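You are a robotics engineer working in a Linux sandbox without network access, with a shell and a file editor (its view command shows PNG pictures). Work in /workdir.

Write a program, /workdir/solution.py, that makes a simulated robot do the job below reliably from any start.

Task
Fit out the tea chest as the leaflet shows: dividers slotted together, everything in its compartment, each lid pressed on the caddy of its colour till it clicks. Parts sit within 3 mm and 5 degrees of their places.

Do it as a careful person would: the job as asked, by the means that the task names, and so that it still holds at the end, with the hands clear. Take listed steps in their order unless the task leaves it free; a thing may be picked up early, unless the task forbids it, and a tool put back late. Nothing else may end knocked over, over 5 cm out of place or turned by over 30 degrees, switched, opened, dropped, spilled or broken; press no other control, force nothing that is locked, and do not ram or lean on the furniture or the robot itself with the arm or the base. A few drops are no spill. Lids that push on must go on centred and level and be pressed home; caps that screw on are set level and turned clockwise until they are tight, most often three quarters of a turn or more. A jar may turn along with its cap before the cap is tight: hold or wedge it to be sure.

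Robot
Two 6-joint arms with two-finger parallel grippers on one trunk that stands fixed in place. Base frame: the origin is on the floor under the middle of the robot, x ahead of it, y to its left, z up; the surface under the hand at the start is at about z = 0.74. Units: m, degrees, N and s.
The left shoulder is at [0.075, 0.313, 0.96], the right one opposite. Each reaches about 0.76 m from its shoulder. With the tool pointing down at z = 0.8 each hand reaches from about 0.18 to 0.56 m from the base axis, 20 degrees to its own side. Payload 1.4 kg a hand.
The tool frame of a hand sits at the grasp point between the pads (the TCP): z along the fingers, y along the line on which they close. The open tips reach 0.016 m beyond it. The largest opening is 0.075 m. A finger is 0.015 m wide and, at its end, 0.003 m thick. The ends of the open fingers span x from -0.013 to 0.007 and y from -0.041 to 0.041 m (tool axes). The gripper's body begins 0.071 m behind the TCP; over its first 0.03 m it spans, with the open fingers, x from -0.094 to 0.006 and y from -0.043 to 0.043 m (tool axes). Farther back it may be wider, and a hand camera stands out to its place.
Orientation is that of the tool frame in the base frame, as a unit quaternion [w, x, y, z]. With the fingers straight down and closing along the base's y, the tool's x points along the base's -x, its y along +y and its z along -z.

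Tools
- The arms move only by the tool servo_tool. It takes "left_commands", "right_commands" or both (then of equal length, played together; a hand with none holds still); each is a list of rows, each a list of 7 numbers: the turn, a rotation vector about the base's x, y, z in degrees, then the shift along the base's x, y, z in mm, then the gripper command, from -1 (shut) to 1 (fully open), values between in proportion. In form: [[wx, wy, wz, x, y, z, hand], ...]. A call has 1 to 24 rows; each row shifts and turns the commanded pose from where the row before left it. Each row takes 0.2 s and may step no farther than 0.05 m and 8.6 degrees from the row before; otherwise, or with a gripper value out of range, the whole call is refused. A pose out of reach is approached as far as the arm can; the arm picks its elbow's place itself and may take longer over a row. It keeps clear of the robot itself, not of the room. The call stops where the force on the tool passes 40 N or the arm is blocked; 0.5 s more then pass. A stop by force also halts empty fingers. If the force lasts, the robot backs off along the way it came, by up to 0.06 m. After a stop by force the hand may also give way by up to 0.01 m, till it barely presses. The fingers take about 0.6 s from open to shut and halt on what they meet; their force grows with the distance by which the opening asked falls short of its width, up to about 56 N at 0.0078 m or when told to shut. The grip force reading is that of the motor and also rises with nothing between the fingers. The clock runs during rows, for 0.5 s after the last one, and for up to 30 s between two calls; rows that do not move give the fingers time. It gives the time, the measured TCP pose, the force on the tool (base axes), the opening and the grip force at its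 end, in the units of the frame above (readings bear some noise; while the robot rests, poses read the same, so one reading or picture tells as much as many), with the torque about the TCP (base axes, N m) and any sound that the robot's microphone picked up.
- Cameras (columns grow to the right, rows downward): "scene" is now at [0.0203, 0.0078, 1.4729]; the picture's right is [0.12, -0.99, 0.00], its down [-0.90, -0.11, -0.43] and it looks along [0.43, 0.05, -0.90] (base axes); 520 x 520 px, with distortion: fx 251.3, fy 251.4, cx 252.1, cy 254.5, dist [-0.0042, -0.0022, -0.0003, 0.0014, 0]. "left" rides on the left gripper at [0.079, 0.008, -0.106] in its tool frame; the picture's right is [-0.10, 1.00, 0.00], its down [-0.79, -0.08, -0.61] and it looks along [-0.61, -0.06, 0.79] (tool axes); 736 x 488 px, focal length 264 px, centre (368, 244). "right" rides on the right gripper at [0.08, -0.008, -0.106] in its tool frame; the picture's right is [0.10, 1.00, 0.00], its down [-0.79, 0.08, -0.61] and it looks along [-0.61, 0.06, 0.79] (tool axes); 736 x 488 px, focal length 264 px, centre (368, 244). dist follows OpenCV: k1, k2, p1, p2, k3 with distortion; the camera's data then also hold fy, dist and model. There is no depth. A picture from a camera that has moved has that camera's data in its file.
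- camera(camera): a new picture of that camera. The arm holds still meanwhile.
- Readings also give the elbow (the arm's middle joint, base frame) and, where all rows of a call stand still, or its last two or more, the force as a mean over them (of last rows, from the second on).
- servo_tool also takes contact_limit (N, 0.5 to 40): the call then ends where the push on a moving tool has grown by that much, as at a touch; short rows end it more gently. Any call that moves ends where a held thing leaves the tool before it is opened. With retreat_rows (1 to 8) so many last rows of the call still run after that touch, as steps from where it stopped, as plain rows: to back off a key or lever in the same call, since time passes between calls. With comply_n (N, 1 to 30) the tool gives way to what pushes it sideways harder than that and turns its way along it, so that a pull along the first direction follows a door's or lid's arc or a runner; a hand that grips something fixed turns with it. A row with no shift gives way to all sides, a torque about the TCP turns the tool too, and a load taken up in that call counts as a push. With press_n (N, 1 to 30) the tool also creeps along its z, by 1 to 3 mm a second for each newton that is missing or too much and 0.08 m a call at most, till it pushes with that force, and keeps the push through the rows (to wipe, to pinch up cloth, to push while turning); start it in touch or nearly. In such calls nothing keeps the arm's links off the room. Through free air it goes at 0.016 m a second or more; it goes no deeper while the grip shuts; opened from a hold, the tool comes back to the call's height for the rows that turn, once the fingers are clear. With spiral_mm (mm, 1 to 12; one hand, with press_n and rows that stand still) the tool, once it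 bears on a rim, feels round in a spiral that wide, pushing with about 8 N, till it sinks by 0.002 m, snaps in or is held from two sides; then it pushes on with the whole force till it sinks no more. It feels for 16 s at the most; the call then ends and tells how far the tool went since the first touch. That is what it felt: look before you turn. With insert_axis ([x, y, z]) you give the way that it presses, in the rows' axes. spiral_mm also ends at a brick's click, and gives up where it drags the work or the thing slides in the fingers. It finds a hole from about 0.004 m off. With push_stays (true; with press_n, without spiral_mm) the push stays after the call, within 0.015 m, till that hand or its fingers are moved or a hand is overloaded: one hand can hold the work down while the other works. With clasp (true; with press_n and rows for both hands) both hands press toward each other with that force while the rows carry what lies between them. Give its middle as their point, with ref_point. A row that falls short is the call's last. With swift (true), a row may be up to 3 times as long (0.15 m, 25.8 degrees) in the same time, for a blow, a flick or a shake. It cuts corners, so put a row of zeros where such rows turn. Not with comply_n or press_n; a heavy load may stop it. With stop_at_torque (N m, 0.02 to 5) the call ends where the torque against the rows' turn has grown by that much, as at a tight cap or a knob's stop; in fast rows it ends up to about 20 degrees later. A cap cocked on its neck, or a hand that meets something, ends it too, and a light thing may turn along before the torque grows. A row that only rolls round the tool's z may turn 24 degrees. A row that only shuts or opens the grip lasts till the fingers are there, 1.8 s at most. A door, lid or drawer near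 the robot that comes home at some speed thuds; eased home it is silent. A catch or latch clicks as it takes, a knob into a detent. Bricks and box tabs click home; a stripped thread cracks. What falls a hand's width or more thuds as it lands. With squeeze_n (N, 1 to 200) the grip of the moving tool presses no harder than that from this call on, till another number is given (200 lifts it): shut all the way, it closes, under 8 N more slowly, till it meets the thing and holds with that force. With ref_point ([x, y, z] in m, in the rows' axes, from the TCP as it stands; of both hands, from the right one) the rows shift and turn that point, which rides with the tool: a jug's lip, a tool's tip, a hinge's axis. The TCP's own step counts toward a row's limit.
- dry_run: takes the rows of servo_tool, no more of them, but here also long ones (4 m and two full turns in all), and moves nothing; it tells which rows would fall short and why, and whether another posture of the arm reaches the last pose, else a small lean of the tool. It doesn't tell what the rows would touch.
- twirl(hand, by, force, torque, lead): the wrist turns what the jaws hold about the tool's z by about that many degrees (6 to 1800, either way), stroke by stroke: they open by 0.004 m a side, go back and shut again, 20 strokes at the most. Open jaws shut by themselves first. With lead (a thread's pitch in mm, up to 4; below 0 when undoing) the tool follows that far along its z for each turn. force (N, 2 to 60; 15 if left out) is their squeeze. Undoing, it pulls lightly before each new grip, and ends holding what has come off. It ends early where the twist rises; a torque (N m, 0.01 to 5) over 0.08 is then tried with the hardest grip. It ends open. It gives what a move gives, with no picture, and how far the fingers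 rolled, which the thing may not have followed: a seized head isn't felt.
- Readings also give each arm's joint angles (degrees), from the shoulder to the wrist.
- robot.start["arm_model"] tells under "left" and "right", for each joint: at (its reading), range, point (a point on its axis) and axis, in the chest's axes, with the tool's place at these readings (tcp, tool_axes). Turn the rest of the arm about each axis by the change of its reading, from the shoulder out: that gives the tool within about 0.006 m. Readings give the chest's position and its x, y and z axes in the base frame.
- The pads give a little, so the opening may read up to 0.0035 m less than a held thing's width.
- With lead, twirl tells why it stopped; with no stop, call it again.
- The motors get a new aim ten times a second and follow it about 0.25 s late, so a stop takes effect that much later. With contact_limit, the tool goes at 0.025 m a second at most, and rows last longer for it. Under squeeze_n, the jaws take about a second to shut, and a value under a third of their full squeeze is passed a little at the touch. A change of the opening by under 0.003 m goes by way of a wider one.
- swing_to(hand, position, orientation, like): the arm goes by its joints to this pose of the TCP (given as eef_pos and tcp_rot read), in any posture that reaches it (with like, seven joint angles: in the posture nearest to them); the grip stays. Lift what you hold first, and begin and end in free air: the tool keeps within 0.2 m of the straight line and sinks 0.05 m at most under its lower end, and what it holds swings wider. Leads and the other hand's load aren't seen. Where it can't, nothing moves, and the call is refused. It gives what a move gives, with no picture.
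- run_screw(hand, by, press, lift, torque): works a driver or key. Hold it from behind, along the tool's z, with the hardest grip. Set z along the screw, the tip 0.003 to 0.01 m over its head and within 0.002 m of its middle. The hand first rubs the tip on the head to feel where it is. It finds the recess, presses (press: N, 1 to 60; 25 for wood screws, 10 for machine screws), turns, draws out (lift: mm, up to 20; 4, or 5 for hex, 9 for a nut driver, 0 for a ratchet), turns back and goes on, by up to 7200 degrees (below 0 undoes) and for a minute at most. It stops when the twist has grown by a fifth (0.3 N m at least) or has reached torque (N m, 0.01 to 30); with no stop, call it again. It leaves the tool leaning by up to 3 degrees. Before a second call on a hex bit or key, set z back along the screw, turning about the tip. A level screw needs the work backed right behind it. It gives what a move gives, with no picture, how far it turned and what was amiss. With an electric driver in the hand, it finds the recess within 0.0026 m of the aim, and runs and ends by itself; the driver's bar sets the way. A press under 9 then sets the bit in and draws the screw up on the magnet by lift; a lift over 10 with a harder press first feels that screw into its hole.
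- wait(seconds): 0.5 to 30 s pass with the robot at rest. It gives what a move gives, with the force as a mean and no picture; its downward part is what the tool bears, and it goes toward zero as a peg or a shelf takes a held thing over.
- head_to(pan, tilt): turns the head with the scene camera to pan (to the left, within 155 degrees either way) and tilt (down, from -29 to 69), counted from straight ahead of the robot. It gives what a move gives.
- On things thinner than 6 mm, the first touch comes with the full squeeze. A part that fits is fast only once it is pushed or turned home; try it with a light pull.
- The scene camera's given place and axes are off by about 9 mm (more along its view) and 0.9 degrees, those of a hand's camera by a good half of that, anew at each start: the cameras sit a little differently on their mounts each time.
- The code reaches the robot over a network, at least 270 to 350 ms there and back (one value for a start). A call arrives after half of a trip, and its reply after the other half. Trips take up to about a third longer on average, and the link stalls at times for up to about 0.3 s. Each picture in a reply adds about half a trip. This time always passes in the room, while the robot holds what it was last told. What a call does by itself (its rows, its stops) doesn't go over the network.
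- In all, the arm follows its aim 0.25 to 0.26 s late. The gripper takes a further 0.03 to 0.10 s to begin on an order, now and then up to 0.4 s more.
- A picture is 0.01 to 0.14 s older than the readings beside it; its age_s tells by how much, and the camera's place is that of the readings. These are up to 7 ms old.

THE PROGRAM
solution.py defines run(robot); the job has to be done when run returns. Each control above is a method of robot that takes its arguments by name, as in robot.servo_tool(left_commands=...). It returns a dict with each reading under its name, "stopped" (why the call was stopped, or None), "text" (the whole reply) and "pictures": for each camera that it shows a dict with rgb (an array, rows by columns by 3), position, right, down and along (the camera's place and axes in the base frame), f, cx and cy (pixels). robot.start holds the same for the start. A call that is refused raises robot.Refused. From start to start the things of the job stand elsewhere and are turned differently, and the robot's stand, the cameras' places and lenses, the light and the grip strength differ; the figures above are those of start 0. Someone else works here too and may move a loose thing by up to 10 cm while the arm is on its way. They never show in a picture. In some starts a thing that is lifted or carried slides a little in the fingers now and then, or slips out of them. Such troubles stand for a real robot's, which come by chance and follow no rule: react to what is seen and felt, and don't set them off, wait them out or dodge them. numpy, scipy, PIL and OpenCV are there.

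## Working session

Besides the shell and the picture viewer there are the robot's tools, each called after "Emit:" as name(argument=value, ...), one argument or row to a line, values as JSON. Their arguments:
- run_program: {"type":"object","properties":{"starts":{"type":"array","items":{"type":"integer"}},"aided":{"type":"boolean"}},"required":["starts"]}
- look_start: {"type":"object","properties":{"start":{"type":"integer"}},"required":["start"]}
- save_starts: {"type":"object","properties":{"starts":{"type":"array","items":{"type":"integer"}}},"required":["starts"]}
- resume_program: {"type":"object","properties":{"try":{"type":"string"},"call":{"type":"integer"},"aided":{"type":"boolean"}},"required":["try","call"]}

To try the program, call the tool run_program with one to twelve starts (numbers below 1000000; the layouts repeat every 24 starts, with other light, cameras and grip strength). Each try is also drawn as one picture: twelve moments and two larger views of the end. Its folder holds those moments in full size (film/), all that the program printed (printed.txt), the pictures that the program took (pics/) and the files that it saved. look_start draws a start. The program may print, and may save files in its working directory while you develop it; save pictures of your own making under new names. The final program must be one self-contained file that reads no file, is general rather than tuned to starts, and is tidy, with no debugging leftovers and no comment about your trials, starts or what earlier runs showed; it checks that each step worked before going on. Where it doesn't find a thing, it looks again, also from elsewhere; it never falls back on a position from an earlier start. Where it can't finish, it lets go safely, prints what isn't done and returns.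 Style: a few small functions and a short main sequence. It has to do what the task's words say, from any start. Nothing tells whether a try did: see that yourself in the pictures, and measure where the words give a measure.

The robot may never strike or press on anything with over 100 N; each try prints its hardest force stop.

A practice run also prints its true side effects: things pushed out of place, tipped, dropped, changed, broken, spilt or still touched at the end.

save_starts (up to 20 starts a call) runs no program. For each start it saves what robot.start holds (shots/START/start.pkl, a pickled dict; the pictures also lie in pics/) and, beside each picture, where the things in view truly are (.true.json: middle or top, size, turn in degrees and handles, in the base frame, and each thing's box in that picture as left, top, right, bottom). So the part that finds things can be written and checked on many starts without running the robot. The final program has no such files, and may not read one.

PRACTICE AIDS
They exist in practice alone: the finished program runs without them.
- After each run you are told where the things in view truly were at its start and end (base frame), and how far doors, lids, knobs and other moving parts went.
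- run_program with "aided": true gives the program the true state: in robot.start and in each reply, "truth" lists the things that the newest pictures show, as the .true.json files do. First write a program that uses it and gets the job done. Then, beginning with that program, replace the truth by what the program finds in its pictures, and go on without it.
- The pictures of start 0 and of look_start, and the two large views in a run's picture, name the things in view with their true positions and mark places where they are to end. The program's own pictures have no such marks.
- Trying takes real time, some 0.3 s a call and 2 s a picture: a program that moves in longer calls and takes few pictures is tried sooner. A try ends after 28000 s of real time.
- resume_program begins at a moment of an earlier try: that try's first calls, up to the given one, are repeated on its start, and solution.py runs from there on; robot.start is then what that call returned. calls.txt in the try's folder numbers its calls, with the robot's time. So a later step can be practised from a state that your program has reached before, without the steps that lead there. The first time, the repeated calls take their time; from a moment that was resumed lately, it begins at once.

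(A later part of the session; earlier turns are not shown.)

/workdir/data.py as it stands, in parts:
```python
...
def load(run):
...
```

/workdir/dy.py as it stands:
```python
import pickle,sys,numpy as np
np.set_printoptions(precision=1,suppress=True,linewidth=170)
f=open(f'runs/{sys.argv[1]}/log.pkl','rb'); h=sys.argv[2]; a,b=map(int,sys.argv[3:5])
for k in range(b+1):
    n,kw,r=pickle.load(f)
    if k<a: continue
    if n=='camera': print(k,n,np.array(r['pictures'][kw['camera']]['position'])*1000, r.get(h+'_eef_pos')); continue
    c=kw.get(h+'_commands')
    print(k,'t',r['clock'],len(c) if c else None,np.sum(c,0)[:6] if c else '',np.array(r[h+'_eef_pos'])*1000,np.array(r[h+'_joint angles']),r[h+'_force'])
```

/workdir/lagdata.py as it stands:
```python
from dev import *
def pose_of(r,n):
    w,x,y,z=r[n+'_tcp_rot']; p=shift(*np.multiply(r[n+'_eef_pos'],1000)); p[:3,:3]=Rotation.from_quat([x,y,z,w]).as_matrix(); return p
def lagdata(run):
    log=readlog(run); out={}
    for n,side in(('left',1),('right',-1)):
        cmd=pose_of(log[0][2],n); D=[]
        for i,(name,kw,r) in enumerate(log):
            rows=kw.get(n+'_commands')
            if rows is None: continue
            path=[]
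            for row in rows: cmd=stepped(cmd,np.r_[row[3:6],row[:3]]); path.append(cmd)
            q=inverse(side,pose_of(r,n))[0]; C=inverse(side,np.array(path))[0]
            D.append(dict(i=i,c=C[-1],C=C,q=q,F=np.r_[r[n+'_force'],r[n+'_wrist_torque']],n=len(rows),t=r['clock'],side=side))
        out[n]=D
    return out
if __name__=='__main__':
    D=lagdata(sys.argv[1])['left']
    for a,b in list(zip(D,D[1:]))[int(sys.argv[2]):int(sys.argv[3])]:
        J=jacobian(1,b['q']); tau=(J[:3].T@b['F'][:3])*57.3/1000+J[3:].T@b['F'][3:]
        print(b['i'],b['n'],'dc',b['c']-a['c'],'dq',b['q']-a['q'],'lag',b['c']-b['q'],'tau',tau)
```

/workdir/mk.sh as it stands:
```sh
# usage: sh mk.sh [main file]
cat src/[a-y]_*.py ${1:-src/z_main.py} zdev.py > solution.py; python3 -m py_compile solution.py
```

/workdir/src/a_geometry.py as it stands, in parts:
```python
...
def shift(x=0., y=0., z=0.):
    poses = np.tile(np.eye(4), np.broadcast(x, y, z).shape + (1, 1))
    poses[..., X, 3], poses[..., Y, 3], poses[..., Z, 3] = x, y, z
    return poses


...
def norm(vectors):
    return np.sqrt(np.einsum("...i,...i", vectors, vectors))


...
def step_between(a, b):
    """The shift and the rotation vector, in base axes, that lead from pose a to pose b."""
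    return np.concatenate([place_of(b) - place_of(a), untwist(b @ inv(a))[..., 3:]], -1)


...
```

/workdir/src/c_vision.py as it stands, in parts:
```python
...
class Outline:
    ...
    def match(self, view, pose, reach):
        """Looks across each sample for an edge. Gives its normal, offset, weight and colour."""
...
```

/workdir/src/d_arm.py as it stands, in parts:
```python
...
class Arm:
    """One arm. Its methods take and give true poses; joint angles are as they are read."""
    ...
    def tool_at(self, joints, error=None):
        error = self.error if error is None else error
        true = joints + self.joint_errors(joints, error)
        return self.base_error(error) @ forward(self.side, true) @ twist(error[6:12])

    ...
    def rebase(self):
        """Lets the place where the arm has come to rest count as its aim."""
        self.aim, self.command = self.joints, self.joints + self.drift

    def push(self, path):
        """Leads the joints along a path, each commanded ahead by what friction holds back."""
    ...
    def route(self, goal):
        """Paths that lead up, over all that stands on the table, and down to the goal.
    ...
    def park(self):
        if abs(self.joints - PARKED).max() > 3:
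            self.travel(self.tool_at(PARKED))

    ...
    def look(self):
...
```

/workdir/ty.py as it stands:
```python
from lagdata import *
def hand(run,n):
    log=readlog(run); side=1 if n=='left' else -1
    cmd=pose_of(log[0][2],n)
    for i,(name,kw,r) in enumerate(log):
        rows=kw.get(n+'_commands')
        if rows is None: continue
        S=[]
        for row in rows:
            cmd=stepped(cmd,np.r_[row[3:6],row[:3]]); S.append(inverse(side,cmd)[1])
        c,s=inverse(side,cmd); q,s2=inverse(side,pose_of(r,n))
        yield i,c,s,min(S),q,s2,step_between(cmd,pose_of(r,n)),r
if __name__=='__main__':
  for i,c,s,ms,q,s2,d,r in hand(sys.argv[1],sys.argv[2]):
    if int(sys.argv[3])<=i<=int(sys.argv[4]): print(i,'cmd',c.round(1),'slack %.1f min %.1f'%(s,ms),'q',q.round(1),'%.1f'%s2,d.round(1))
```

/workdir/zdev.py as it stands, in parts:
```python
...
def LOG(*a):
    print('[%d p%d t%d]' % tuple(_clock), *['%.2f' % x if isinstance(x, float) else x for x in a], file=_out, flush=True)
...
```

```bash
cd /workdir && python3 ty.py 028_start140 right 0 70 | cut -c1-200; python3 dy.py 028_start140 right 0 30 | cut -c1-200; sed -n '/^def withdraw(b): pass/,/^import pickle/p' runs/026_start140/solution.py
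```

```text
1 cmd [-25.  -22.4 112.3  78.3  89.8 -25.2] slack 179.3 min 144.3 q [-25.2 -22.1 112.1  78.   90.1 -25.1] 178.7 [ 1.2 -2.1  0.2 -0.4 -0.  -0.4]
2 cmd [-13.5  23.9  73.4  47.4  86.9 -14.4] slack 68.2 min 68.2 q [-13.6  23.6  73.6  47.8  86.8 -14.7] 68.7 [-2.1  0.  -0.  -0.1  0.3  0.3]
3 cmd [-2.3 72.3 31.9 17.4 84.  -3.9] slack 6.5 min 6.5 q [-2.5 72.2 30.6 17.7 84.  -4.3] 5.5 [ 3.1 -3.9 10.7 -0.3 -1.2 -0.1]
7 cmd [-2.1 73.2 37.5 13.  84.8 -3.7] slack 11.1 min 7.1 q [-2.5 72.9 37.6 14.  84.2 -4. ] 11.1 [-2.8 -3.2 -0.   0.1  0.8  0.2]
8 cmd [-2.1 73.2 37.5 13.  84.8 -3.7] slack 11.1 min 11.1 q [-2.5 72.9 37.4 14.1 84.2 -4. ] 11.0 [-2.7 -3.2  0.1  0.1  0.8  0.2]
12 cmd [-2.1 71.4 32.8 16.1 84.8 -4.2] slack 7.1 min 7.1 q [-2.6 71.3 32.  16.7 84.6 -4.7] 6.5 [ 0.5 -6.1  5.8 -0.3 -0.3 -0.1]
16 cmd [-2.2 72.3 33.7 15.1 84.5 -3.8] slack 7.8 min 7.8 q [-2.5 72.5 31.5 16.5 84.5 -4.4] 6.2 [ 2.  -3.4  9.5 -0.6 -0.6  0.1]
20 cmd [-14.3  20.9  77.9  47.7  88.  -14.8] slack 78.8 min 8.3 q [-14.5  21.6  77.1  48.8  88.  -15.2] 76.8 [-1.1 -1.7 -2.1 -0.   0.9  0.1]
21 cmd [-24.7 -22.9 115.2  76.6  90.7 -24.2] slack 189.3 min 79.0 q [-24.8 -22.3 113.8  76.8  90.7 -24.7] 184.4 [ 3.9 -2.6  4.7 -0.3 -0.6  0.3]
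22 cmd [-13.9  23.6  75.3  46.2  84.6 -15. ] slack 72.7 min 72.7 q [-14.4  23.9  73.4  48.   84.7 -15.9] 68.3 [-1.  -4.8  6.6 -0.6  0.2  0.2]
23 cmd [-3.4 75.  27.7 19.7 79.1 -6.1] slack 3.8 min 3.8 q [-3.9 79.7 23.2 25.5 79.  -6.9] 1.8 [-13.6  -5.2 -40.1  -0.2   5.9   0. ]
27 cmd [-3.2 72.6 31.3 10.9 79.8 -6.1] slack 6.1 min 3.7 q [-3.7 71.2 32.7 11.1 79.6 -6.8] 7.0 [-2.2 -5.9  6.4 -0.6 -0.1 -0. ]
28 cmd [-3.2 72.6 31.3 10.9 79.8 -6.1] slack 6.1 min 6.1 q [-3.7 74.  29.  13.5 79.6 -6.7] 4.6 [-2.2 -6.  -7.  -0.4  1.5 -0. ]
32 cmd [-3.2 73.6 30.8 16.5 79.1 -6. ] slack 5.7 min 5.7 q [-3.6 76.7 26.3 21.3 79.4 -6.6] 3.1 [ -6.   -5.9 -18.1  -0.5   3.3  -0.3]
36 cmd [-3.4 73.  32.4 14.1 79.2 -6. ] slack 6.8 min 6.8 q [-3.8 73.8 31.2 15.6 79.2 -6.7] 6.0 [-2.2 -5.9 -5.6 -0.5  1.1 -0.2]
40 cmd [-14.7  20.2  75.3  48.9  84.8 -15.9] slack 72.6 min 7.7 q [-15.   21.8  78.2  49.4  85.1 -16.4] 79.3 [-11.   -0.6 -30.5   0.8   4.9  -0.1]
41 cmd [-24.3 -22.9 110.6  79.3  89.7 -24.2] slack 173.5 min 72.9 q [-25.4 -22.  112.8  77.8  90.1 -24.9] 181.0 [ -2.   -4.5 -12.    0.2   1.8  -0.4]
42 cmd [-9.9 63.3 35.9 39.1 91.9 -0.5] slack 9.6 min 9.6 q [-10.6  65.7  32.3  42.2  91.5  -1. ] 6.8 [-4.1 -6.4 -8.6  0.3  1.9 -0.1]
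43 cmd [-9.9 66.9 29.7 42.3 91.9 -0.5] slack 5.0 min 5.0 q [-10.6  73.3  22.7  48.6  91.6  -1.1] 1.6 [-12.9  -4.5 -36.3   0.9   5.6  -0. ]
44 cmd [-9.9 66.9 29.7 42.3 91.9 -0.5] slack 5.0 min 5.0 q [-10.6  72.9  22.7  47.6  91.6  -1. ] 1.6 [ -8.2  -5.4 -30.    0.7   4.2  -0.1]
48 cmd [-10.   63.1  38.7  33.9  91.3  -0.3] slack 12.2 min 5.3 q [-10.6  63.4  37.   34.9  91.3  -0.6] 10.6 [ 0.4 -7.5  5.2 -0.3 -0.3 -0.4]
49 cmd [-10.   63.1  38.7  33.9  91.3  -0.3] slack 12.2 min 12.2 q [-10.6  64.   37.3  35.9  91.4  -0.6] 10.9 [-4.8 -6.4 -5.3  0.   1.5 -0.5]
53 cmd [-10.1  68.1  30.3  41.6  91.2  -0.9] slack 5.4 min 5.4 q [-10.8  72.9  24.5  46.9  90.9  -1.3] 2.3 [-10.5  -4.7 -24.9   0.8   4.3  -0.1]
57 cmd [-10.1  64.4  34.9  37.7  91.5  -0.6] slack 8.7 min 8.7 q [-10.5  66.   31.6  40.2  91.2  -1. ] 6.2 [-1.5 -3.6 -2.   0.1  0.9  0.1]
58 cmd [-10.   61.3  35.8  36.1  91.4  -0.8] slack 9.5 min 9.5 q [-10.6  63.1  34.4  37.7  91.2  -1. ] 8.3 [ -3.7  -5.5 -13.7   0.3   1.9  -0.2]
62 cmd [-10.   61.3  35.8  36.1  91.4  -0.8] slack 9.5 min 9.5 q [-10.6  63.3  34.6  38.2  91.2  -1. ] 8.5 [ -6.3  -5.6 -18.2   0.5   2.8  -0.3]
63 cmd [-24.1 -22.8 109.8  79.5  89.  -24.3] slack 170.7 min 9.7 q [-24.7 -22.1 114.2  77.9  90.1 -24.7] 185.8 [ -8.2  -2.1 -20.9   0.4   3.7  -0.4]
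64 cmd [-24.1 -22.8 109.8  79.5  89.  -24.3] slack 170.7 min 170.7 q [-24.8 -22.2 113.8  77.9  90.1 -24.7] 184.3 [ -6.9  -3.  -18.9   0.2   3.2  -0.6]
65 cmd [ 4.5 21.8 68.9 63.4 90.2 -1.1] slack 58.6 min 58.6 q [ 3.8 22.3 70.4 63.9 90.1 -1.6] 61.8 [ -5.9  -5.7 -11.9  -0.3   2.4  -0.2]
66 cmd [30.4 63.  29.4 51.9 91.4 20. ] slack 4.8 min 4.8 q [29.9 63.6 28.9 52.7 90.5 19.4] 4.5 [-0.7 -3.5 -3.9 -0.1  1.   0.5]
67 cmd [30.4 63.  29.4 51.9 91.4 20. ] slack 4.8 min 4.8 q [29.9 63.1 30.8 52.2 90.3 19.4] 5.7 [-3.4 -5.3 -9.8 -0.5  1.8  0.6]
0 t 0.0 None  [ 286.5 -429.9  968.2] [-25.    5.4   0.  101.6  72.2  91.2 -24.8] [0.7, 0.6, 0.8]
1 t 3.1 12 [ -3.3 -10.5   0.7 -76.   39.8  52.8] [ 211.7 -392.2 1021.2] [-25.2 -22.2   0.  112.1  78.   90.  -25.1] [1.2, -0.3, 1.4]
2 t 7.6 18 [ -1.1 -24.1   2.8 317.4 -24.4 -12. ] [ 525.9 -414.5 1009. ] [-13.6  23.6   0.   73.6  47.7  86.8 -14.7] [-2.2, 0.0, -0.9]
3 t 12.7 19 [   6.3  -23.3    6.2  236.9  101.1 -133.6] [ 768.  -317.3  886.1] [-2.5 72.2  0.  30.6 17.7 84.  -4.3] [7.6, -0.6, 0.9]
4 camera [ 638.1 -335.1  873.3] None
5 camera [ 635.5 -334.9  866.7] None
6 camera [ 634.4 -335.1  864.8] None
7 t 16.8 8 [ -0.2   2.1  -0.6  -6.6  -0.1 -39.2] [ 755.5 -316.7  836.2] [-2.5 72.9  0.  37.5 14.1 84.3 -4.1] [-10.7, 0.4, 0.1]
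8 t 18.1 2 [-0. -0.  0.  0.  0.  0.] [ 755.6 -316.7  836.3] [-2.5 72.9  0.  37.5 14.1 84.3 -4.1] [-10.7, 0.1, -0.4]
9 camera [ 623.4 -333.9  829.8] None
10 camera [ 623.5 -333.9  829.9] None
11 camera [ 623.5 -333.9  829.9] None
12 t 22.6 9 [-0.6 -3.4  0.3  9.  -0.  46.8] [ 767.8 -319.6  888.9] [-2.6 71.2  0.  32.1 16.7 84.6 -4.7] [10.8, -0.1, -0.3]
13 camera [ 633.8 -335.3  867.2] None
14 camera [ 633.9 -335.3  867.3] None
15 camera [ 633.9 -335.3  867.4] None
16 t 25.3 1 [  0.6   0.8  -0.1  -1.2  -0.8 -14. ] [ 768.2 -317.7  878.5] [-2.4 72.4  0.  31.8 16.3 84.5 -4.4] [-0.2, 0.2, 1.2]
17 camera [ 636.1 -336.2  863.5] None
18 camera [ 635.8 -335.9  863. ] None
19 camera [ 635.8 -335.9  863. ] None
20 t 32.0 21 [  -6.6   25.8   -7.1 -259.3 -105.2  135.3] [ 505.8 -421.2 1002.2] [-14.5  21.6   0.   77.2  48.7  88.1 -15.2] [-7.7, 1.8, -6.1]
21 t 36.4 18 [   1.8   23.    -2.8 -299.8   29.8    5.6] [ 211.  -392.3 1014.6] [-24.8 -22.2   0.  113.7  76.9  90.7 -24.7] [1.5, -0.5, 0.5]
22 t 40.9 18 [  1.  -25.1   4.7 319.5 -21.1  -8.6] [ 525.6 -415.7 1007.9] [-14.4  23.9   0.   73.4  48.   84.7 -15.9] [-0.8, -0.4, 0.2]
23 t 46.4 21 [   6.7  -22.7    8.4  238.5   95.4 -132.8] [ 751.6 -320.6  828.3] [-3.9 80.3  0.  22.  26.3 79.  -6.8] [5.5, 0.4, -2.1]
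24 camera [ 620.3 -348.2  823.9] None
25 camera [ 625.9 -348.4  834. ] None
26 camera [ 625.9 -348.4  834.1] None
27 t 50.5 8 [-0.7 -7.4 -0.5 17.1 -0.5 29.2] [ 780.1 -321.9  904. ] [-3.7 71.2  0.  32.7 11.  79.6 -6.7] [-18.3, 0.9, -0.1]
28 t 51.8 2 [0. 0. 0. 0. 0. 0.] [ 780.1 -322.   890.6] [-3.7 74.2  0.  28.6 13.8 79.6 -6.7] [7.6, -0.5, 0.7]
29 camera [ 651.9 -348.8  865.6] None
30 camera [ 651.9 -348.8  865.5] None
def withdraw(b): pass
def run(robot):
    arm = Arm(robot, "right", -1)
    arm.park()
    for goal in ([-2.5, 72.6, 36.5, 12.8, 84.3, -4.1], [-3.8,75.2,31.7,14.8,79.4,-6.7], [-10.7,68,34.6,38.1,91.4,-0.8], [30,55,50,50,90,20], [0,25,95,50,90,0]):
      for mode in (0, 1):
        global eased
        if mode: keep, eased = eased, lambda p: p[1:]
        try: arm.push(arm.route(arm.tool_at(np.array(goal))))
        except Setback as s: LOG(s)
        if mode: eased = keep
        first = arm.tool; vs = [arm.look() for k in range(3)]
        g = [cv2.cvtColor(v.rgb, cv2.COLOR_RGB2GRAY)[:200].astype('f4') for v in vs]
        LOG('RES', mode, step_between(arm.tool, first)[:3], [np.round(cv2.phaseCorrelate(x, g[-1])[0], 1) for x in g[:2]], step_between(arm.tool_at(arm.aim), arm.tool)[:3])
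        arm.rebase()
        arm.park()


import pickle, time, traceback
```

```bash
cd /workdir && cat src/a_geometry.py | sed -n 85,170p
```

```text
def stepped(pose, step):
    return shift(*(place_of(pose) + step[:3])) @ twist([0, 0, 0, *step[3:]]) \
        @ shift(*-place_of(pose)) @ pose


def heading_of(pose):
    return np.degrees(np.arctan2(pose[..., Y, X], pose[..., X, X]))


def lean_of(pose):
    return np.degrees(np.arccos(np.clip(pose[..., Z, Z], -1, 1)))


def grid(*axes):
    """All combinations of the values, as one flat array for each axis."""
    return [values.ravel() for values in np.meshgrid(*axes, indexing="ij")]


def pointing(heading, tilt):
    """The tool's attitude with the fingers tilted from straight down toward a heading."""
    return turn(Z, heading) @ turn(Y, 180. - np.asarray(tilt))


# ---------------------------------------------------------------- kinematics

LOWEST = np.array([-148., -88, 2, -88, 2, -118])
HIGHEST = np.array([173., 118, 175, 85, 178, 118])
UPPER_ARM, FOREARM, WRIST = 264., np.hypot(60, 245), 74.
ELBOW_BEND = np.degrees(np.arctan2(60, 245))
HAND = (44., 0., 166.3)


def shoulder(side):
    return np.array([60., 300. * side, 960.])


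def elbow(side, joints):
    q = np.moveaxis(joints, -1, 0)
    return (shift(*shoulder(side)) @ turn(Z, -side * q[0]) @ shift(x=20)
            @ turn(Y, q[1]) @ shift(z=UPPER_ARM) @ turn(Y, q[2]))


def forward(side, joints):
    q = np.moveaxis(joints, -1, 0)
    return (elbow(side, joints) @ shift(-60, 0, 245) @ turn(Y, q[3]) @ shift(z=WRIST)
            @ turn(X, -side * q[4]) @ turn(Y, q[5]) @ turn(X, 90. * side) @ shift(*HAND))


def skeleton(side, joints):
    """Points inside the forearm and the hand."""
    forearm = np.array([(0., 0, 0)] + [(-60, 0, z) for z in (60, 120, 180, 245)])
    hand = np.array([(-44., 0, -210), (-44, 0, -166), (-44, 0, -125), (60, 0, -112),
                     (-60, 0, -80), (-20, 0, -70), (-5, 0, -15)])
    return np.concatenate([apply(elbow(side, joints), forearm), apply(forward(side, joints), hand)], -2)


def arm_gap(side, joints, other_joints):
    """How near an arm comes to the other one, in each of its postures."""
    return norm(skeleton(side, joints)[..., None, :] - skeleton(-side, other_joints)).min((-1, -2))


def inverse(side, tool):
    """Joint angles for the tool pose(s), and by how many mm the arm could stretch farther."""
    wrist = place_of(tool @ inv(shift(*HAND))) - shoulder(side)
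    bearing = np.degrees(np.arctan2(wrist[..., Y], wrist[..., X]))
    m = turn(Z, -bearing) @ tool @ turn(X, -90. * side)
    pitch = np.arctan2(-side * m[..., 0, 1], -side * m[..., 2, 1]) % (2 * np.pi)
    swing = np.arccos(np.clip(m[..., 1, 1], -1, 1))
    roll = np.arctan2(-side * m[..., 1, 0], side * m[..., 1, 2])
    out = norm(wrist[..., :2]) - 20 - WRIST * np.sin(pitch)
    up = wrist[..., Z] - WRIST * np.cos(pitch)
    span = np.hypot(out, up)
    cosine = (span ** 2 - UPPER_ARM ** 2 - FOREARM ** 2) / (2 * UPPER_ARM * FOREARM)
    bend = np.arccos(np.clip(cosine, -1, 1))
    lift = np.arctan2(out, up) - np.arctan2(FOREARM * np.sin(bend),
                                            UPPER_ARM + FOREARM * np.cos(bend))
    bend += np.radians(ELBOW_BEND)
    rest = np.degrees([lift, bend, pitch - lift - bend, swing, roll])
    return np.stack([-side * bearing, *rest], -1), UPPER_ARM + FOREARM - span


def jacobian(side, joints):
    """The tool's shift and turn for one degree of each joint, as columns."""
    return step_between(forward(side, joints), forward(side, joints + .01 * np.eye(6))).T / .01
```

```bash
cd /workdir && ls runs/028_start140/pics | head -8; python3 - <<'E'
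import cv2,glob,numpy as np
fs=sorted(glob.glob('runs/028_start140/pics/*right.png'))
print(len(fs), fs[24:38])
ims=[cv2.resize(cv2.imread(f),None,fx=.45,fy=.45) for f in fs[25:37]]
cv2.imwrite('v/a.png',np.vstack([np.hstack(ims[i:i+3]) for i in range(0,12,3)]))
E
python3 dy.py 028_start140 right 40 64 | cut -c1-200
```

```text
000_left.json
000_left.png
000_right.json
000_right.png
000_scene.json
000_scene.png
006_right.json
006_right.png
49 ['runs/028_start140/pics/048_right.png', 'runs/028_start140/pics/056_right.png', 'runs/028_start140/pics/057_right.png', 'runs/028_start140/pics/058_right.png', 'runs/028_start140/pics/062_right.png', 'runs/028_start140/pics/063_right.png', 'runs/028_start140/pics/064_right.png', 'runs/028_start140/pics/066_right.png', 'runs/028_start140/pics/067_right.png', 'runs/028_start140/pics/069_right.png', 'runs/028_start140/pics/072_right.png', 'runs/028_start140/pics/073_right.png', 'runs/028_start140/pics/074_right.png', 'runs/028_start140/pics/085_right.png']
40 t 65.0 21 [  -7.1   24.8   -9.1 -258.8 -100.3  149.8] [ 500.8 -416.4  993.4] [-15.   21.7   0.   78.2  49.5  85.1 -16.4] [-0.8, 1.6, -4.7]
41 t 69.5 18 [   0.1   23.4   -4.1 -299.6   28.2    6. ] [ 210.2 -392.1 1017.9] [-25.5 -21.9   0.  112.7  77.9  90.  -25. ] [1.4, 0.2, 0.3]
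42 t 75.4 24 [   0.   -29.9   -7.4  471.5  -27.4 -140.2] [ 679.6 -421.3  881.1] [-10.6  65.9   0.   31.9  42.5  91.5  -1.1] [14.9, -3.3, 1.6]
43 t 77.3 5 [ 0.1  0.6 -0.   3.5 -1.1 -4.9] [ 674.4 -420.5  848.4] [-10.6  73.1   0.   23.1  48.4  91.6  -1.1] [10.2, -1.9, -0.5]
44 t 78.5 2 [0. 0. 0. 0. 0. 0.] [ 679.1 -421.4  854.7] [-10.6  72.7   0.   23.1  47.3  91.6  -1.1] [11.4, -2.6, -1.0]
45 camera [ 552.3 -403.4  891.7] None
46 camera [ 552.3 -403.4  891.7] None
47 camera [ 550.7 -403.   890. ] None
48 t 82.2 6 [ 0.  -3.3  0.1  6.  -0.   1. ] [ 693.6 -423.5  890.9] [-10.6  63.2   0.   37.4  34.6  91.3  -0.7] [-17.6, 2.7, -2.6]
49 t 83.4 2 [ 0. -0. -0.  0.  0.  0.] [ 688.4 -422.4  880.4] [-10.6  64.    0.   37.4  35.8  91.3  -0.7] [-16.9, 3.5, -3.1]
50 camera [ 558.5 -403.6  903.7] None
51 camera [ 558.5 -403.6  903.7] None
52 camera [ 559.8 -403.9  905.7] None
53 t 86.7 4 [  0.4   4.3   0.4  -7.   -0.4 -15.7] [ 675.7 -421.1  845.1] [-10.8  72.4   0.   25.4  46.4  91.   -1.3] [12.0, -2.1, 0.1]
54 camera [ 547.2 -402.4  877.6] None
55 camera [ 550.3 -403.9  878.2] None
56 camera [ 550.5 -403.9  878.3] None
57 t 89.3 1 [-0.6 -3.  -0.4  4.4 -1.2 18.7] [ 689.1 -421.2  886.7] [-10.5  66.2   0.   31.3  40.4  91.2  -1.1] [5.9, -1.4, 0.5]
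58 t 90.4 1 [-0.7 -3.6  0.3  5.6  0.2 30.1] [ 692.5 -422.8  905.1] [-10.6  63.3   0.   34.   38.   91.1  -1.1] [-15.0, 2.8, -2.3]
59 camera [ 557.7 -404.4  918.5] None
60 camera [ 558.  -404.5  919.2] None
61 camera [ 559.4 -404.7  921.3] None
62 t 93.3 2 [ 0.  0. -0. -0.  0. -0.] [ 689.9 -422.9  900.6] [-10.7  63.3   0.   34.7  38.1  91.2  -1.1] [-10.7, 2.4, -3.0]
63 t 98.9 24 [   0.5   34.3    7.2 -481.3   31.6  114.2] [ 206.6 -387.8 1012.1] [-24.7 -22.1   0.  114.2  77.9  90.1 -24.6] [-0.8, 1.6, -4.7]
64 t 100.2 2 [-0. -0. -0.  0. -0.  0.] [ 207.9 -388.7 1014.1] [-24.7 -22.2   0.  113.8  77.9  90.1 -24.6] [-1.5, 0.7, -3.7]
```

View /workdir/v/a.png

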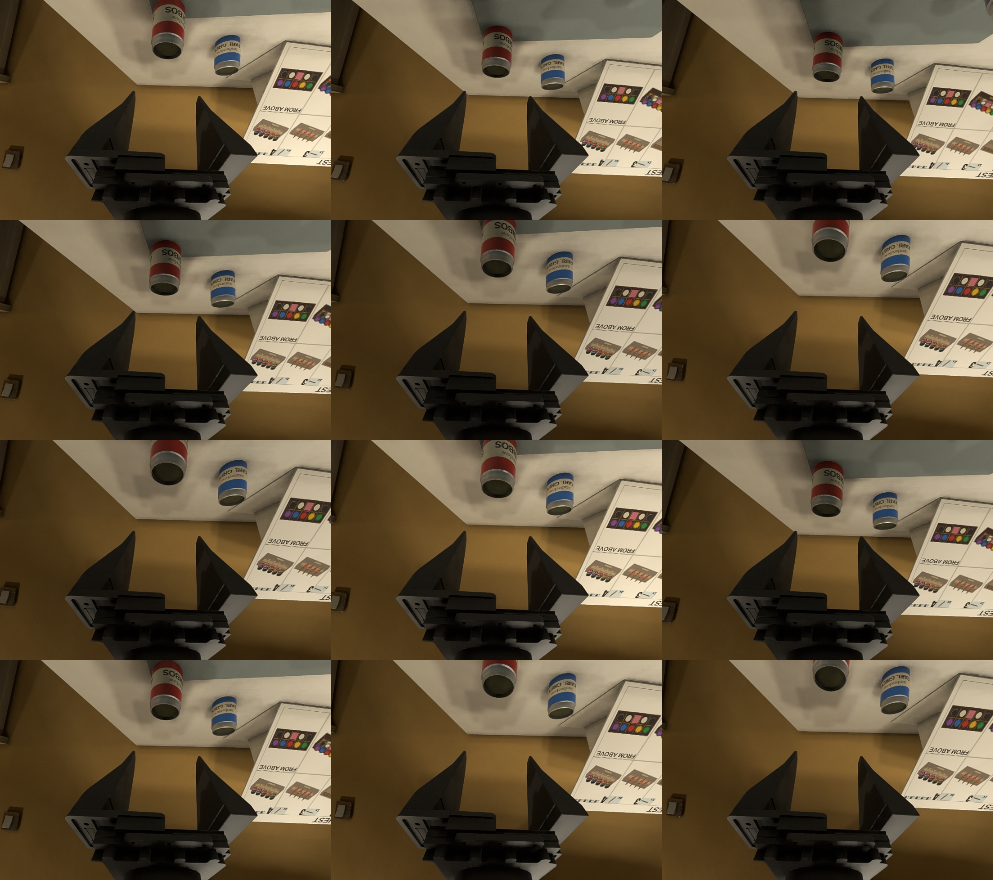

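```bash
cd /workdir && cat > osc2.py <<'E'
import glob,re,pickle,numpy as np,os
for d in sorted(glob.glob('runs/0[12]*_start*')):
    if int(d[5:8])<14 or not os.path.exists(d+'/out.txt'): continue
    log=[]
    f=open(d+'/log.pkl','rb')
    while True:
        try: log.append(pickle.load(f))
        except Exception: break
    R=[]
    for l in open(d+'/out.txt'):
        m=re.match(r'\[(\d+) .*move (\w+) (\d+) miss \[(.*?)\]',l)
        if m:
            r=log[int(m[1])][2]
            if m[2]+'_joint angles' not in r: continue
            q=r[m[2]+'_joint angles']; v=np.array(m[4].split(),float)
            R.append((q[3],np.linalg.norm(v[:3]),int(m[3])))
    if len(R)<60: continue
    R=np.array(R); t=open(d+'/out.txt').read()
    def s(a,b):
        x=R[(R[:,0]>=a)&(R[:,0]<b),1]; return '%3d max %4.1f'%(len(x),x.max() if len(x) else 0)
    print(d[5:],'L%d'%(int(d.split('start')[1])%24),'|',s(0,35),'|',s(35,45),'|',s(45,60),'|',s(60,200),'| lost',t.count('not where it was'),'blocked',t.count('TEXT stopped') )
E
timeout 300 python3 osc2.py
```

```text
014_start30 L6 |  11 max  7.5 |  52 max  8.7 |  75 max  9.2 | 176 max 12.5 | lost 0 blocked 3
014_start31 L7 |  10 max 19.7 |  32 max 12.8 | 100 max 17.1 | 295 max  9.9 | lost 0 blocked 1
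014_start47 L23 |  18 max  5.6 |  35 max  8.6 |  68 max  7.2 | 154 max 12.9 | lost 1 blocked 0
014_start50 L2 |  14 max  8.3 |  83 max 24.1 | 190 max 53.2 | 403 max 10.6 | lost 0 blocked 0
014_start52 L4 |  11 max  8.3 |  37 max 10.6 |  97 max  9.5 | 227 max  8.9 | lost 0 blocked 3
014_start56 L8 |   5 max  5.0 |  34 max  8.7 |  70 max  7.5 | 137 max 10.6 | lost 0 blocked 0
014_start57 L9 |  11 max 11.6 |  60 max 13.3 |  79 max 11.4 | 173 max  9.9 | lost 1 blocked 0
014_start58 L10 |   2 max  3.3 |   2 max  2.6 |   6 max  3.8 |  89 max  4.6 | lost 2 blocked 0
014_start63 L15 |   6 max  7.5 |  33 max 14.5 |  90 max 12.1 | 201 max 10.4 | lost 1 blocked 0
014_start67 L19 |  22 max 14.9 |  81 max 20.1 | 112 max 12.9 | 178 max 10.1 | lost 3 blocked 3
019_start35 L11 |   4 max  3.6 |  38 max  8.5 |  97 max 30.1 | 184 max 29.4 | lost 5 blocked 0
019_start36 L12 |   4 max 25.7 |  13 max 21.8 |  75 max 31.8 | 177 max 15.7 | lost 1 blocked 2
019_start37 L13 |   3 max  4.0 |  17 max  9.1 |  57 max 10.7 | 149 max  9.2 | lost 1 blocked 0
019_start48 L0 |   1 max  2.0 |  13 max 14.7 |  80 max 11.3 | 156 max 11.7 | lost 1 blocked 0
019_start49 L1 |   2 max  4.9 |  24 max 12.2 |  55 max 10.0 | 211 max  9.9 | lost 1 blocked 2
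019_start51 L3 |   1 max  3.4 |  12 max  9.3 |  70 max 13.6 | 166 max 10.2 | lost 1 blocked 1
019_start53 L5 |   2 max  4.6 |   7 max  6.3 |  75 max 10.4 | 205 max 11.2 | lost 1 blocked 0
019_start74 L2 |   2 max  4.2 |  16 max  9.4 |  67 max  6.7 | 228 max 11.4 | lost 1 blocked 3
019_start76 L4 |   6 max  5.0 |  34 max 10.2 |  83 max 11.5 | 192 max 11.1 | lost 0 blocked 0
019_start82 L10 |   1 max  3.8 |  22 max 14.2 |  68 max  9.2 | 168 max 11.8 | lost 1 blocked 0
020_start52 L4 |   5 max 11.2 |   3 max  5.1 |   5 max  7.2 |  48 max 12.7 | lost 0 blocked 1
021_start100 L4 |   6 max  6.6 |  17 max  9.8 |  63 max  8.3 | 164 max 12.3 | lost 0 blocked 0
021_start54 L6 |   6 max  5.4 |  37 max 11.9 | 108 max 10.3 | 165 max 14.8 | lost 1 blocked 1
021_start60 L12 |   3 max  5.4 |  17 max  8.8 |  49 max  8.1 | 161 max 11.7 | lost 0 blocked 0
021_start70 L22 |   1 max  8.6 |   8 max  8.3 |  73 max 18.7 | 256 max 52.4 | lost 1 blocked 2
021_start73 L1 |   1 max  2.7 |  15 max  9.5 |  77 max  9.2 | 208 max 15.8 | lost 1 blocked 2
021_start80 L8 |   3 max  6.8 |  26 max 10.0 |  64 max  8.4 | 170 max 14.2 | lost 0 blocked 0
021_start83 L11 |   1 max  5.2 |   9 max  4.9 |  77 max 14.4 | 153 max  8.4 | lost 0 blocked 0
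021_start87 L15 |   5 max  5.3 |  46 max  8.7 | 199 max 10.4 | 598 max 12.2 | lost 1 blocked 0
021_start91 L19 |   2 max  3.5 |  30 max 14.8 |  84 max 15.4 | 158 max 14.7 | lost 0 blocked 2
021_start95 L23 |   3 max  4.6 |  26 max  6.8 | 124 max  8.1 | 329 max 12.5 | lost 0 blocked 1
022_start48 L0 |   0 max  0.0 |   2 max  2.9 |  15 max  4.7 |  96 max  6.8 | lost 2 blocked 0
022_start51 L3 |   0 max  0.0 |   2 max  4.4 |  13 max  5.2 |  82 max  7.3 | lost 0 blocked 0
022_start53 L5 |   2 max 10.2 |   9 max 11.5 |  20 max  5.9 | 156 max  8.3 | lost 0 blocked 0
022_start76 L4 |   0 max  0.0 |   3 max  2.8 |  11 max  4.5 | 147 max  5.9 | lost 0 blocked 0
023_start104 L8 |   4 max  7.6 |  30 max 10.8 |  59 max  8.2 | 136 max  9.5 | lost 1 blocked 1
023_start105 L9 |   0 max  0.0 |  13 max 13.4 |  53 max  5.6 | 158 max 11.8 | lost 0 blocked 0
023_start110 L14 |   2 max 10.8 |  13 max  5.9 |  89 max  8.2 | 194 max  9.6 | lost 0 blocked 0
023_start111 L15 |   3 max  7.9 |  21 max 10.9 |  81 max  7.9 | 182 max  9.8 | lost 0 blocked 0
023_start115 L19 |   6 max 30.6 |  20 max 11.0 |  81 max 25.2 | 129 max 11.2 | lost 0 blocked 0
023_start119 L23 |   7 max  7.0 |  15 max  5.9 |  70 max  7.3 | 155 max 12.9 | lost 0 blocked 0
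023_start124 L4 |   5 max  7.0 |  15 max  7.1 |  61 max  8.0 | 149 max 10.1 | lost 1 blocked 0
023_start78 L6 |   4 max  5.8 |  28 max 11.4 |  74 max  8.5 | 126 max 13.0 | lost 0 blocked 0
023_start94 L22 |   2 max  3.0 |  17 max  9.6 |  59 max  8.8 | 165 max 11.5 | lost 0 blocked 1
023_start98 L2 |   2 max  2.8 |  23 max  8.3 |  43 max  7.5 | 149 max 11.1 | lost 0 blocked 0
024_start120 L0 |   1 max  3.1 |  14 max  8.1 |  82 max 20.2 | 142 max 14.5 | lost 0 blocked 0
024_start127 L7 |   3 max  6.2 |  23 max 10.8 |  55 max  9.0 | 153 max  8.5 | lost 0 blocked 1
024_start133 L13 |   4 max  8.9 |  15 max  9.2 |  61 max 10.9 | 147 max  9.6 | lost 1 blocked 2
024_start136 L16 |   2 max  8.2 |   8 max 14.6 |  74 max  8.6 | 152 max  9.7 | lost 1 blocked 0
024_start137 L17 |   4 max  4.7 |  17 max  5.7 |  49 max 10.5 | 145 max 12.8 | lost 0 blocked 0
024_start138 L18 |   2 max  4.4 |  22 max  9.7 |  47 max  6.7 | 150 max 11.9 | lost 0 blocked 0
024_start140 L20 |  16 max 20.0 |  62 max 20.8 | 108 max 28.6 | 197 max 15.5 | lost 7 blocked 1
024_start141 L21 |   2 max  6.1 |   5 max  6.4 |  77 max  8.2 | 148 max 11.2 | lost 0 blocked 0
024_start143 L23 |   6 max 12.9 |  12 max  9.8 |  57 max  8.5 | 160 max 10.2 | lost 0 blocked 0
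024_start148 L4 |   3 max 12.6 |  16 max  6.2 |  53 max  6.8 | 160 max 11.0 | lost 0 blocked 0
```

```bash
cd /workdir && cat > m_osc.py <<'E'

def withdraw(b): pass
def paced(start, path, slow, fast):
    P = np.array([start, *path]); out = []
    d = abs(np.diff(P, axis=0))[:, 1:4].max(1); e = (P[1:, 2] + P[:-1, 2]) / 2
    T = np.r_[0, np.cumsum(np.maximum(1, d / np.interp(e, (38, 65), (slow, fast))))]
    return list(np.array([np.interp(np.linspace(0, T[-1], int(np.ceil(T[-1])) + 1)[1:], T, j) for j in P.T]).T)
def run(robot):
    arm = Arm(robot, "right", -1)
    arm.park()
    def check(tag):
        first = arm.tool; vs = [arm.look() for k in range(3)]
        g = [cv2.cvtColor(v.rgb, cv2.COLOR_RGB2GRAY)[:200].astype('f4') for v in vs]
        LOG('RES', tag, step_between(arm.tool, first)[:3], [np.round(cv2.phaseCorrelate(x, g[-1])[0][1], 1) for x in g[:2]], step_between(arm.tool_at(arm.aim), arm.tool)[:3])
    for goal in ([-2.5, 72.6, 36.5, 12.8, 84.3, -4.1], [-3.8,75.2,31.7,14.8,79.4,-6.7], [-10.7,68,34.6,38.1,91.4,-0.8]):
        pose = shift(z=25) @ arm.tool_at(np.array(goal))
        for tag, f in (('plain', lambda p: p), ('2/6', lambda p: paced(arm.aim, p, 2, 6)), ('1/5', lambda p: paced(arm.aim, p, 1, 5)), ('1/3', lambda p: paced(arm.aim, p, 1, 3))):
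            path = f(sum(arm.route(pose), []))
            try: arm.push(path)
            except Setback as s: pass
            check('%s %d' % (tag, len(path)))
            arm.rebase()
            try: arm.park()
            except Setback: pass
E
sh mk.sh m_osc.py
```

```text
(no output)
```

Emit:
run_program(
  starts=[140,115,36],
  aided=true,
)

```text
start 140: the program ran to its end; ended at 219 s after 84 calls; force stops 0; side effects: none; picture: runs/029_start140/film.png
truly, at the start (base frame, m): long divider middle [0.538, 0.196, 0.767], turned 0.0 degrees; short divider middle [0.458, 0.238, 0.767], turned 0.0 degrees; short divider middle [0.458, 0.288, 0.767], turned 0.0 degrees; short divider middle [0.458, 0.338, 0.767], turned 0.0 degrees; short divider middle [0.458, 0.388, 0.767], turned 0.0 degrees; green tea caddy middle [0.366, -0.355, 0.775], turned 164.0 degrees; yellow tea caddy middle [0.432, -0.453, 0.778], turned -78.0 degrees; red tea caddy middle [0.681, -0.431, 0.778], turned -150.0 degrees; blue tea caddy middle [0.76, -0.323, 0.77], turned -70.0 degrees; purple tea caddy middle [0.578, -0.289, 0.778], turned -90.0 degrees; honey jar middle [0.581, 0.274, 0.777], turned 89.0 degrees; creamer jar middle [0.771, 0.297, 0.769], turned -65.0 degrees; pink sugar carton middle [0.454, 0.484, 0.769], turned 4.0 degrees; creamer jar middle [0.63, 0.499, 0.769], turned -64.0 degrees; honey jar middle [0.732, 0.438, 0.769], turned -4.0 degrees; green caddy lid middle [0.567, -0.394, 0.756], turned -98.0 degrees
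truly, at the end (base frame, m): long divider middle [0.538, 0.196, 0.767], turned 0.0 degrees; short divider middle [0.458, 0.238, 0.767], turned 0.0 degrees; short divider middle [0.458, 0.288, 0.767], turned 0.0 degrees; short divider middle [0.458, 0.338, 0.767], turned 0.0 degrees; short divider middle [0.458, 0.388, 0.767], turned 0.0 degrees; green tea caddy middle [0.366, -0.355, 0.775], turned 164.0 degrees; yellow tea caddy middle [0.432, -0.453, 0.778], turned -78.0 degrees; red tea caddy middle [0.681, -0.431, 0.778], turned -150.0 degrees; blue tea caddy middle [0.76, -0.323, 0.77], turned -70.0 degrees; purple tea caddy middle [0.578, -0.289, 0.778], turned -90.0 degrees; honey jar middle [0.581, 0.274, 0.777], turned 89.0 degrees; creamer jar middle [0.771, 0.297, 0.769], turned -65.0 degrees; pink sugar carton middle [0.454, 0.484, 0.769], turned 4.0 degrees; creamer jar middle [0.63, 0.499, 0.769], turned -64.0 degrees; honey jar middle [0.732, 0.438, 0.769], turned -4.0 degrees; green caddy lid middle [0.567, -0.394, 0.756], turned -98.0 degrees

start 115: the program ran to its end; ended at 227 s after 87 calls; force stops 7, the hardest at 40 N; side effects: none; picture: runs/029_start115/film.png
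truly, at the start (base frame, m): long divider middle [0.538, 0.096, 0.767], turned 0.0 degrees; short divider middle [0.458, 0.138, 0.767], turned 0.0 degrees; short divider middle [0.458, 0.188, 0.767], turned 0.0 degrees; short divider middle [0.458, 0.238, 0.767], turned 0.0 degrees; short divider middle [0.458, 0.288, 0.767], turned 0.0 degrees; green tea caddy middle [0.414, -0.577, 0.774], turned 22.0 degrees; yellow tea caddy middle [0.706, -0.607, 0.77], turned -57.0 degrees; red tea caddy middle [0.797, -0.386, 0.77], turned 7.0 degrees; blue tea caddy middle [0.52, -0.641, 0.77], turned -16.0 degrees; purple tea caddy middle [0.368, -0.46, 0.775], turned 79.0 degrees; honey jar middle [0.671, 0.285, 0.777], turned 96.0 degrees; creamer jar middle [0.732, 0.183, 0.769], turned -160.0 degrees; pink sugar carton middle [0.568, 0.201, 0.777], turned -20.0 degrees; creamer jar middle [0.54, 0.398, 0.769], turned 168.0 degrees; honey jar middle [0.728, 0.391, 0.769], turned 114.0 degrees; green caddy lid middle [0.511, -0.54, 0.756], turned 22.0 degrees
truly, at the end (base frame, m): long divider middle [0.538, 0.096, 0.767], turned 0.0 degrees; short divider middle [0.458, 0.138, 0.767], turned 0.0 degrees; short divider middle [0.458, 0.188, 0.767], turned 0.0 degrees; short divider middle [0.458, 0.238, 0.767], turned 0.0 degrees; short divider middle [0.458, 0.288, 0.767], turned 0.0 degrees; green tea caddy middle [0.414, -0.577, 0.774], turned 22.0 degrees; yellow tea caddy middle [0.706, -0.607, 0.77], turned -57.0 degrees; red tea caddy middle [0.797, -0.386, 0.77], turned 7.0 degrees; blue tea caddy middle [0.52, -0.641, 0.77], turned -16.0 degrees; purple tea caddy middle [0.368, -0.46, 0.775], turned 79.0 degrees; honey jar middle [0.671, 0.285, 0.777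], turned 96.0 degrees; creamer jar middle [0.732, 0.183, 0.769], turned -160.0 degrees; pink sugar carton middle [0.568, 0.201, 0.777], turned -20.0 degrees; creamer jar middle [0.54, 0.398, 0.769], turned 168.0 degrees; honey jar middle [0.728, 0.391, 0.769], turned 114.0 degrees; green caddy lid middle [0.511, -0.54, 0.756], turned 22.0 degrees

start 36: the program ran to its end; ended at 226 s after 83 calls; force stops 0; side effects: none; picture: runs/029_start36/film.png
truly, at the start (base frame, m): long divider middle [0.488, 0.146, 0.767], turned 0.0 degrees; short divider middle [0.408, 0.188, 0.767], turned 0.0 degrees; short divider middle [0.408, 0.238, 0.767], turned 0.0 degrees; short divider middle [0.408, 0.288, 0.767], turned 0.0 degrees; short divider middle [0.408, 0.338, 0.767], turned 0.0 degrees; green tea caddy middle [0.67, -0.458, 0.77], turned 7.0 degrees; yellow tea caddy middle [0.573, -0.558, 0.77], turned -88.0 degrees; red tea caddy middle [0.785, -0.42, 0.77], turned -59.0 degrees; blue tea caddy middle [0.6, -0.297, 0.778], turned -90.0 degrees; purple tea caddy middle [0.528, -0.339, 0.778], turned -90.0 degrees; honey jar middle [0.664, 0.228, 0.773], turned -64.0 degrees; creamer jar middle [0.513, 0.225, 0.777], turned -9.0 degrees; pink sugar carton middle [0.418, 0.413, 0.769], turned -141.0 degrees; creamer jar middle [0.673, 0.426, 0.769], turned -109.0 degrees; honey jar middle [0.511, 0.344, 0.777], turned -90.0 degrees; green caddy lid middle [0.322, -0.498, 0.753], turned -174.0 degrees
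truly, at the end (base frame, m): long divider middle [0.488, 0.146, 0.767], turned 0.0 degrees; short divider middle [0.408, 0.188, 0.767], turned 0.0 degrees; short divider middle [0.408, 0.238, 0.767], turned 0.0 degrees; short divider middle [0.408, 0.288, 0.767], turned 0.0 degrees; short divider middle [0.408, 0.338, 0.767], turned 0.0 degrees; green tea caddy middle [0.67, -0.458, 0.77], turned 7.0 degrees; yellow tea caddy middle [0.573, -0.558, 0.77], turned -88.0 degrees; red tea caddy middle [0.785, -0.42, 0.77], turned -59.0 degrees; blue tea caddy middle [0.6, -0.297, 0.778], turned -90.0 degrees; purple tea caddy middle [0.528, -0.339, 0.778], turned -90.0 degrees; honey jar middle [0.664, 0.228, 0.773], turned -64.0 degrees; creamer jar middle [0.513, 0.225, 0.777], turned -9.0 degrees; pink sugar carton middle [0.418, 0.413, 0.769], turned -141.0 degrees; creamer jar middle [0.673, 0.426, 0.769], turned -109.0 degrees; honey jar middle [0.511, 0.344, 0.777], turned -90.0 degrees; green caddy lid middle [0.322, -0.498, 0.753], turned -174.0 degrees
```

```bash
cd /workdir && for s in 140 115 36; do echo $s; grep -E "RES|TEXT|Trace" runs/029_start$s/out.txt | sed 's/np.float64//g' | cut -c1-110; done
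```

```text
140
[5 p3 t8] RES plain 20 [ 0.19 -0.31  3.7 ] [(63.0), (29.7)] [ -2.18   1.51 -24.02]
[13 p6 t27] RES 2/6 25 [ 0.31 -0.25  1.88] [(0.4), (-0.4)] [ 1.12 -0.25 -5.32]
[20 p9 t46] RES 1/5 32 [ 1.75 -0.32  5.2 ] [(11.5), (0.1)] [-0.27  3.09 -5.64]
[27 p12 t68] RES 1/3 44 [ 0.96 -0.11  0.36] [(0.3), (0.2)] [1.66 0.19 7.56]
[30 p12 t84] TEXT stopped in row 21 (right hand): the arm was blocked; the commanded pose is now the measured 
[33 p15 t84] RES plain 20 [ 0.32 -0.25 -3.66] [(-8.0), (0.7)] [-0.32  0.25  3.66]
[41 p18 t104] RES 2/6 27 [ -3.33  -0.29 -11.76] [(0.3), (0.1)] [ 2.22  0.91 10.15]
[48 p21 t125] RES 1/5 37 [ 1.78 -0.88  7.35] [(31.7), (1.0)] [-0.44 -0.69 -1.35]
[49 p21 t132] TEXT stopped in row 21 (right hand): the arm was blocked; the commanded pose is now the measured
[54 p24 t141] RES 1/3 33 [ -7.66  -0.83 -23.37] [(-25.1), (0.9)] [ 4.98  1.09 -6.7 ]
[55 p24 t148] TEXT stopped in row 22 (right hand): the arm was blocked; the commanded pose is now the measured
[59 p27 t151] RES plain 8 [ 3.6  -0.76  7.37] [(-88.8), (-25.0)] [ -8.61   3.33 -21.76]
[63 p27 t168] TEXT stopped in row 24 (right hand): the arm was blocked; the commanded pose is now the measured
[66 p30 t168] RES 2/6 25 [-4.39  0.86 -4.86] [(-97.4), (52.5)] [ 4.39 -0.86  4.86]
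[73 p33 t186] RES 1/5 36 [-3.3   0.49 -6.53] [(73.2), (33.3)] [ -1.49  -1.29 -15.28]
[82 p36 t209] RES 1/3 48 [ -1.62   0.2  -10.23] [(91.6), (25.5)] [ 1.75 -2.82 -4.86]
115
[5 p3 t9] RES plain 20 [ 1.4  -0.25  5.38] [(-49.8), (-0.0)] [-0.91  1.83 -4.08]
[12 p6 t27] RES 2/6 24 [ 0.17 -0.65  0.59] [(-0.3), (-0.1)] [-1.65  0.45 -8.52]
[19 p9 t46] RES 1/5 31 [-3.77 -0.09 -2.34] [(-5.6), (0.0)] [ 2.33 -0.61 -9.4 ]
[26 p12 t68] RES 1/3 44 [-0.02 -0.13  0.68] [(-0.2), (-0.1)] [ 1.89  1.21 -0.63]
[32 p15 t84] RES plain 20 [26.17 -1.91 72.86] [(23.7), (0.4)] [-19.6    1.6  -56.87]
[33 p15 t88] TEXT stopped in row 2 (right hand): the force on the tool passed its limit at 40 N (the readings 
[34 p15 t92] TEXT stopped in row 14 (right hand): the force on the tool passed its limit at 40 N (the readings
[37 p18 t92] RES 2/6 13 [ 6.1  -0.43 18.01] [(-0.2), (-0.1)] [ -6.1    0.43 -18.01]
[42 p18 t114] TEXT stopped in row 15 (right hand): the force on the tool passed its limit at 40 N (the reading
[45 p21 t114] RES 1/5 38 [ 4.19 -0.51 13.41] [(11.6), (-0.5)] [ -4.19   0.51 -13.41]
[51 p21 t140] TEXT stopped in row 3 (right hand): the force on the tool passed its limit at 40 N (the readings
[54 p24 t140] RES 1/3 50 [-3.94 -0.5  -4.58] [(5.3), (-0.1)] [3.94 0.5  4.58]
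[61 p27 t157] RES plain 17 [ 4.74 -1.28 10.46] [(-0.4), (-32.4)] [-0.73  0.29  6.5 ]
[65 p27 t173] TEXT stopped in row 2 (right hand): the force on the tool passed its limit at 40 N (the readings
[68 p30 t173] RES 2/6 25 [ 1.28 -0.39  4.84] [(-0.6), (-0.1)] [-1.28  0.39 -4.84]
[73 p30 t193] TEXT stopped in row 14 (right hand): the force on the tool passed its limit at 40 N (the reading
[76 p33 t193] RES 1/5 37 [-0.76  0.04  4.48] [(10.4), (-0.1)] [ 0.76 -0.04 -4.48]
[81 p33 t216] TEXT stopped in row 24 (right hand): the force on the tool passed its limit at 40 N (the reading
[84 p36 t216] RES 1/3 48 [ 4.48 -1.03 12.5 ] [(-7.8), (1.4)] [ -4.48   1.03 -12.5 ]
36
[5 p3 t10] RES plain 20 [ 0.79 -0.34  0.48] [(0.0), (0.0)] [1.54 2.52 2.04]
[12 p6 t27] RES 2/6 24 [ 0.84 -0.4  -0.26] [(-0.1), (-0.0)] [0.26 0.29 1.84]
[19 p9 t46] RES 1/5 31 [ 0.83 -0.72 -0.44] [(-0.0), (-0.0)] [0.69 0.8  2.79]
[26 p12 t67] RES 1/3 43 [ 0.73 -0.26 -0.48] [(-0.1), (-0.0)] [0.85 0.65 0.84]
[32 p15 t83] RES plain 20 [ 0.67 -0.59 -0.07] [(0.0), (0.0)] [-0.25  0.22 -0.2 ]
[39 p18 t102] RES 2/6 27 [ 0.59 -0.04 -0.36] [(-0.0), (-0.0)] [-0.14  1.2  -0.01]
[46 p21 t122] RES 1/5 37 [ 0.76 -0.5  -0.2 ] [(-0.0), (-0.0)] [-1.45  0.03  0.67]
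[54 p24 t146] RES 1/3 49 [ 1.02 -0.52 -0.2 ] [(-0.0), (-0.0)] [0.43 1.04 1.19]
[60 p27 t161] RES plain 17 [ 0.42 -0.43 -0.06] [(0.3), (0.1)] [-0.04 -0.74  3.41]
[67 p30 t178] RES 2/6 25 [ 0.36 -0.48 -0.25] [(0.1), (0.0)] [0.67 0.41 0.68]
[74 p33 t196] RES 1/5 36 [ 0.79 -0.39  0.85] [(0.0), (0.0)] [-0.98  0.23 -1.28]
[81 p36 t216] RES 1/3 47 [ 0.88 -0.43 -0.2 ] [(0.0), (-0.0)] [-1.68 -0.22  0.5 ]
```

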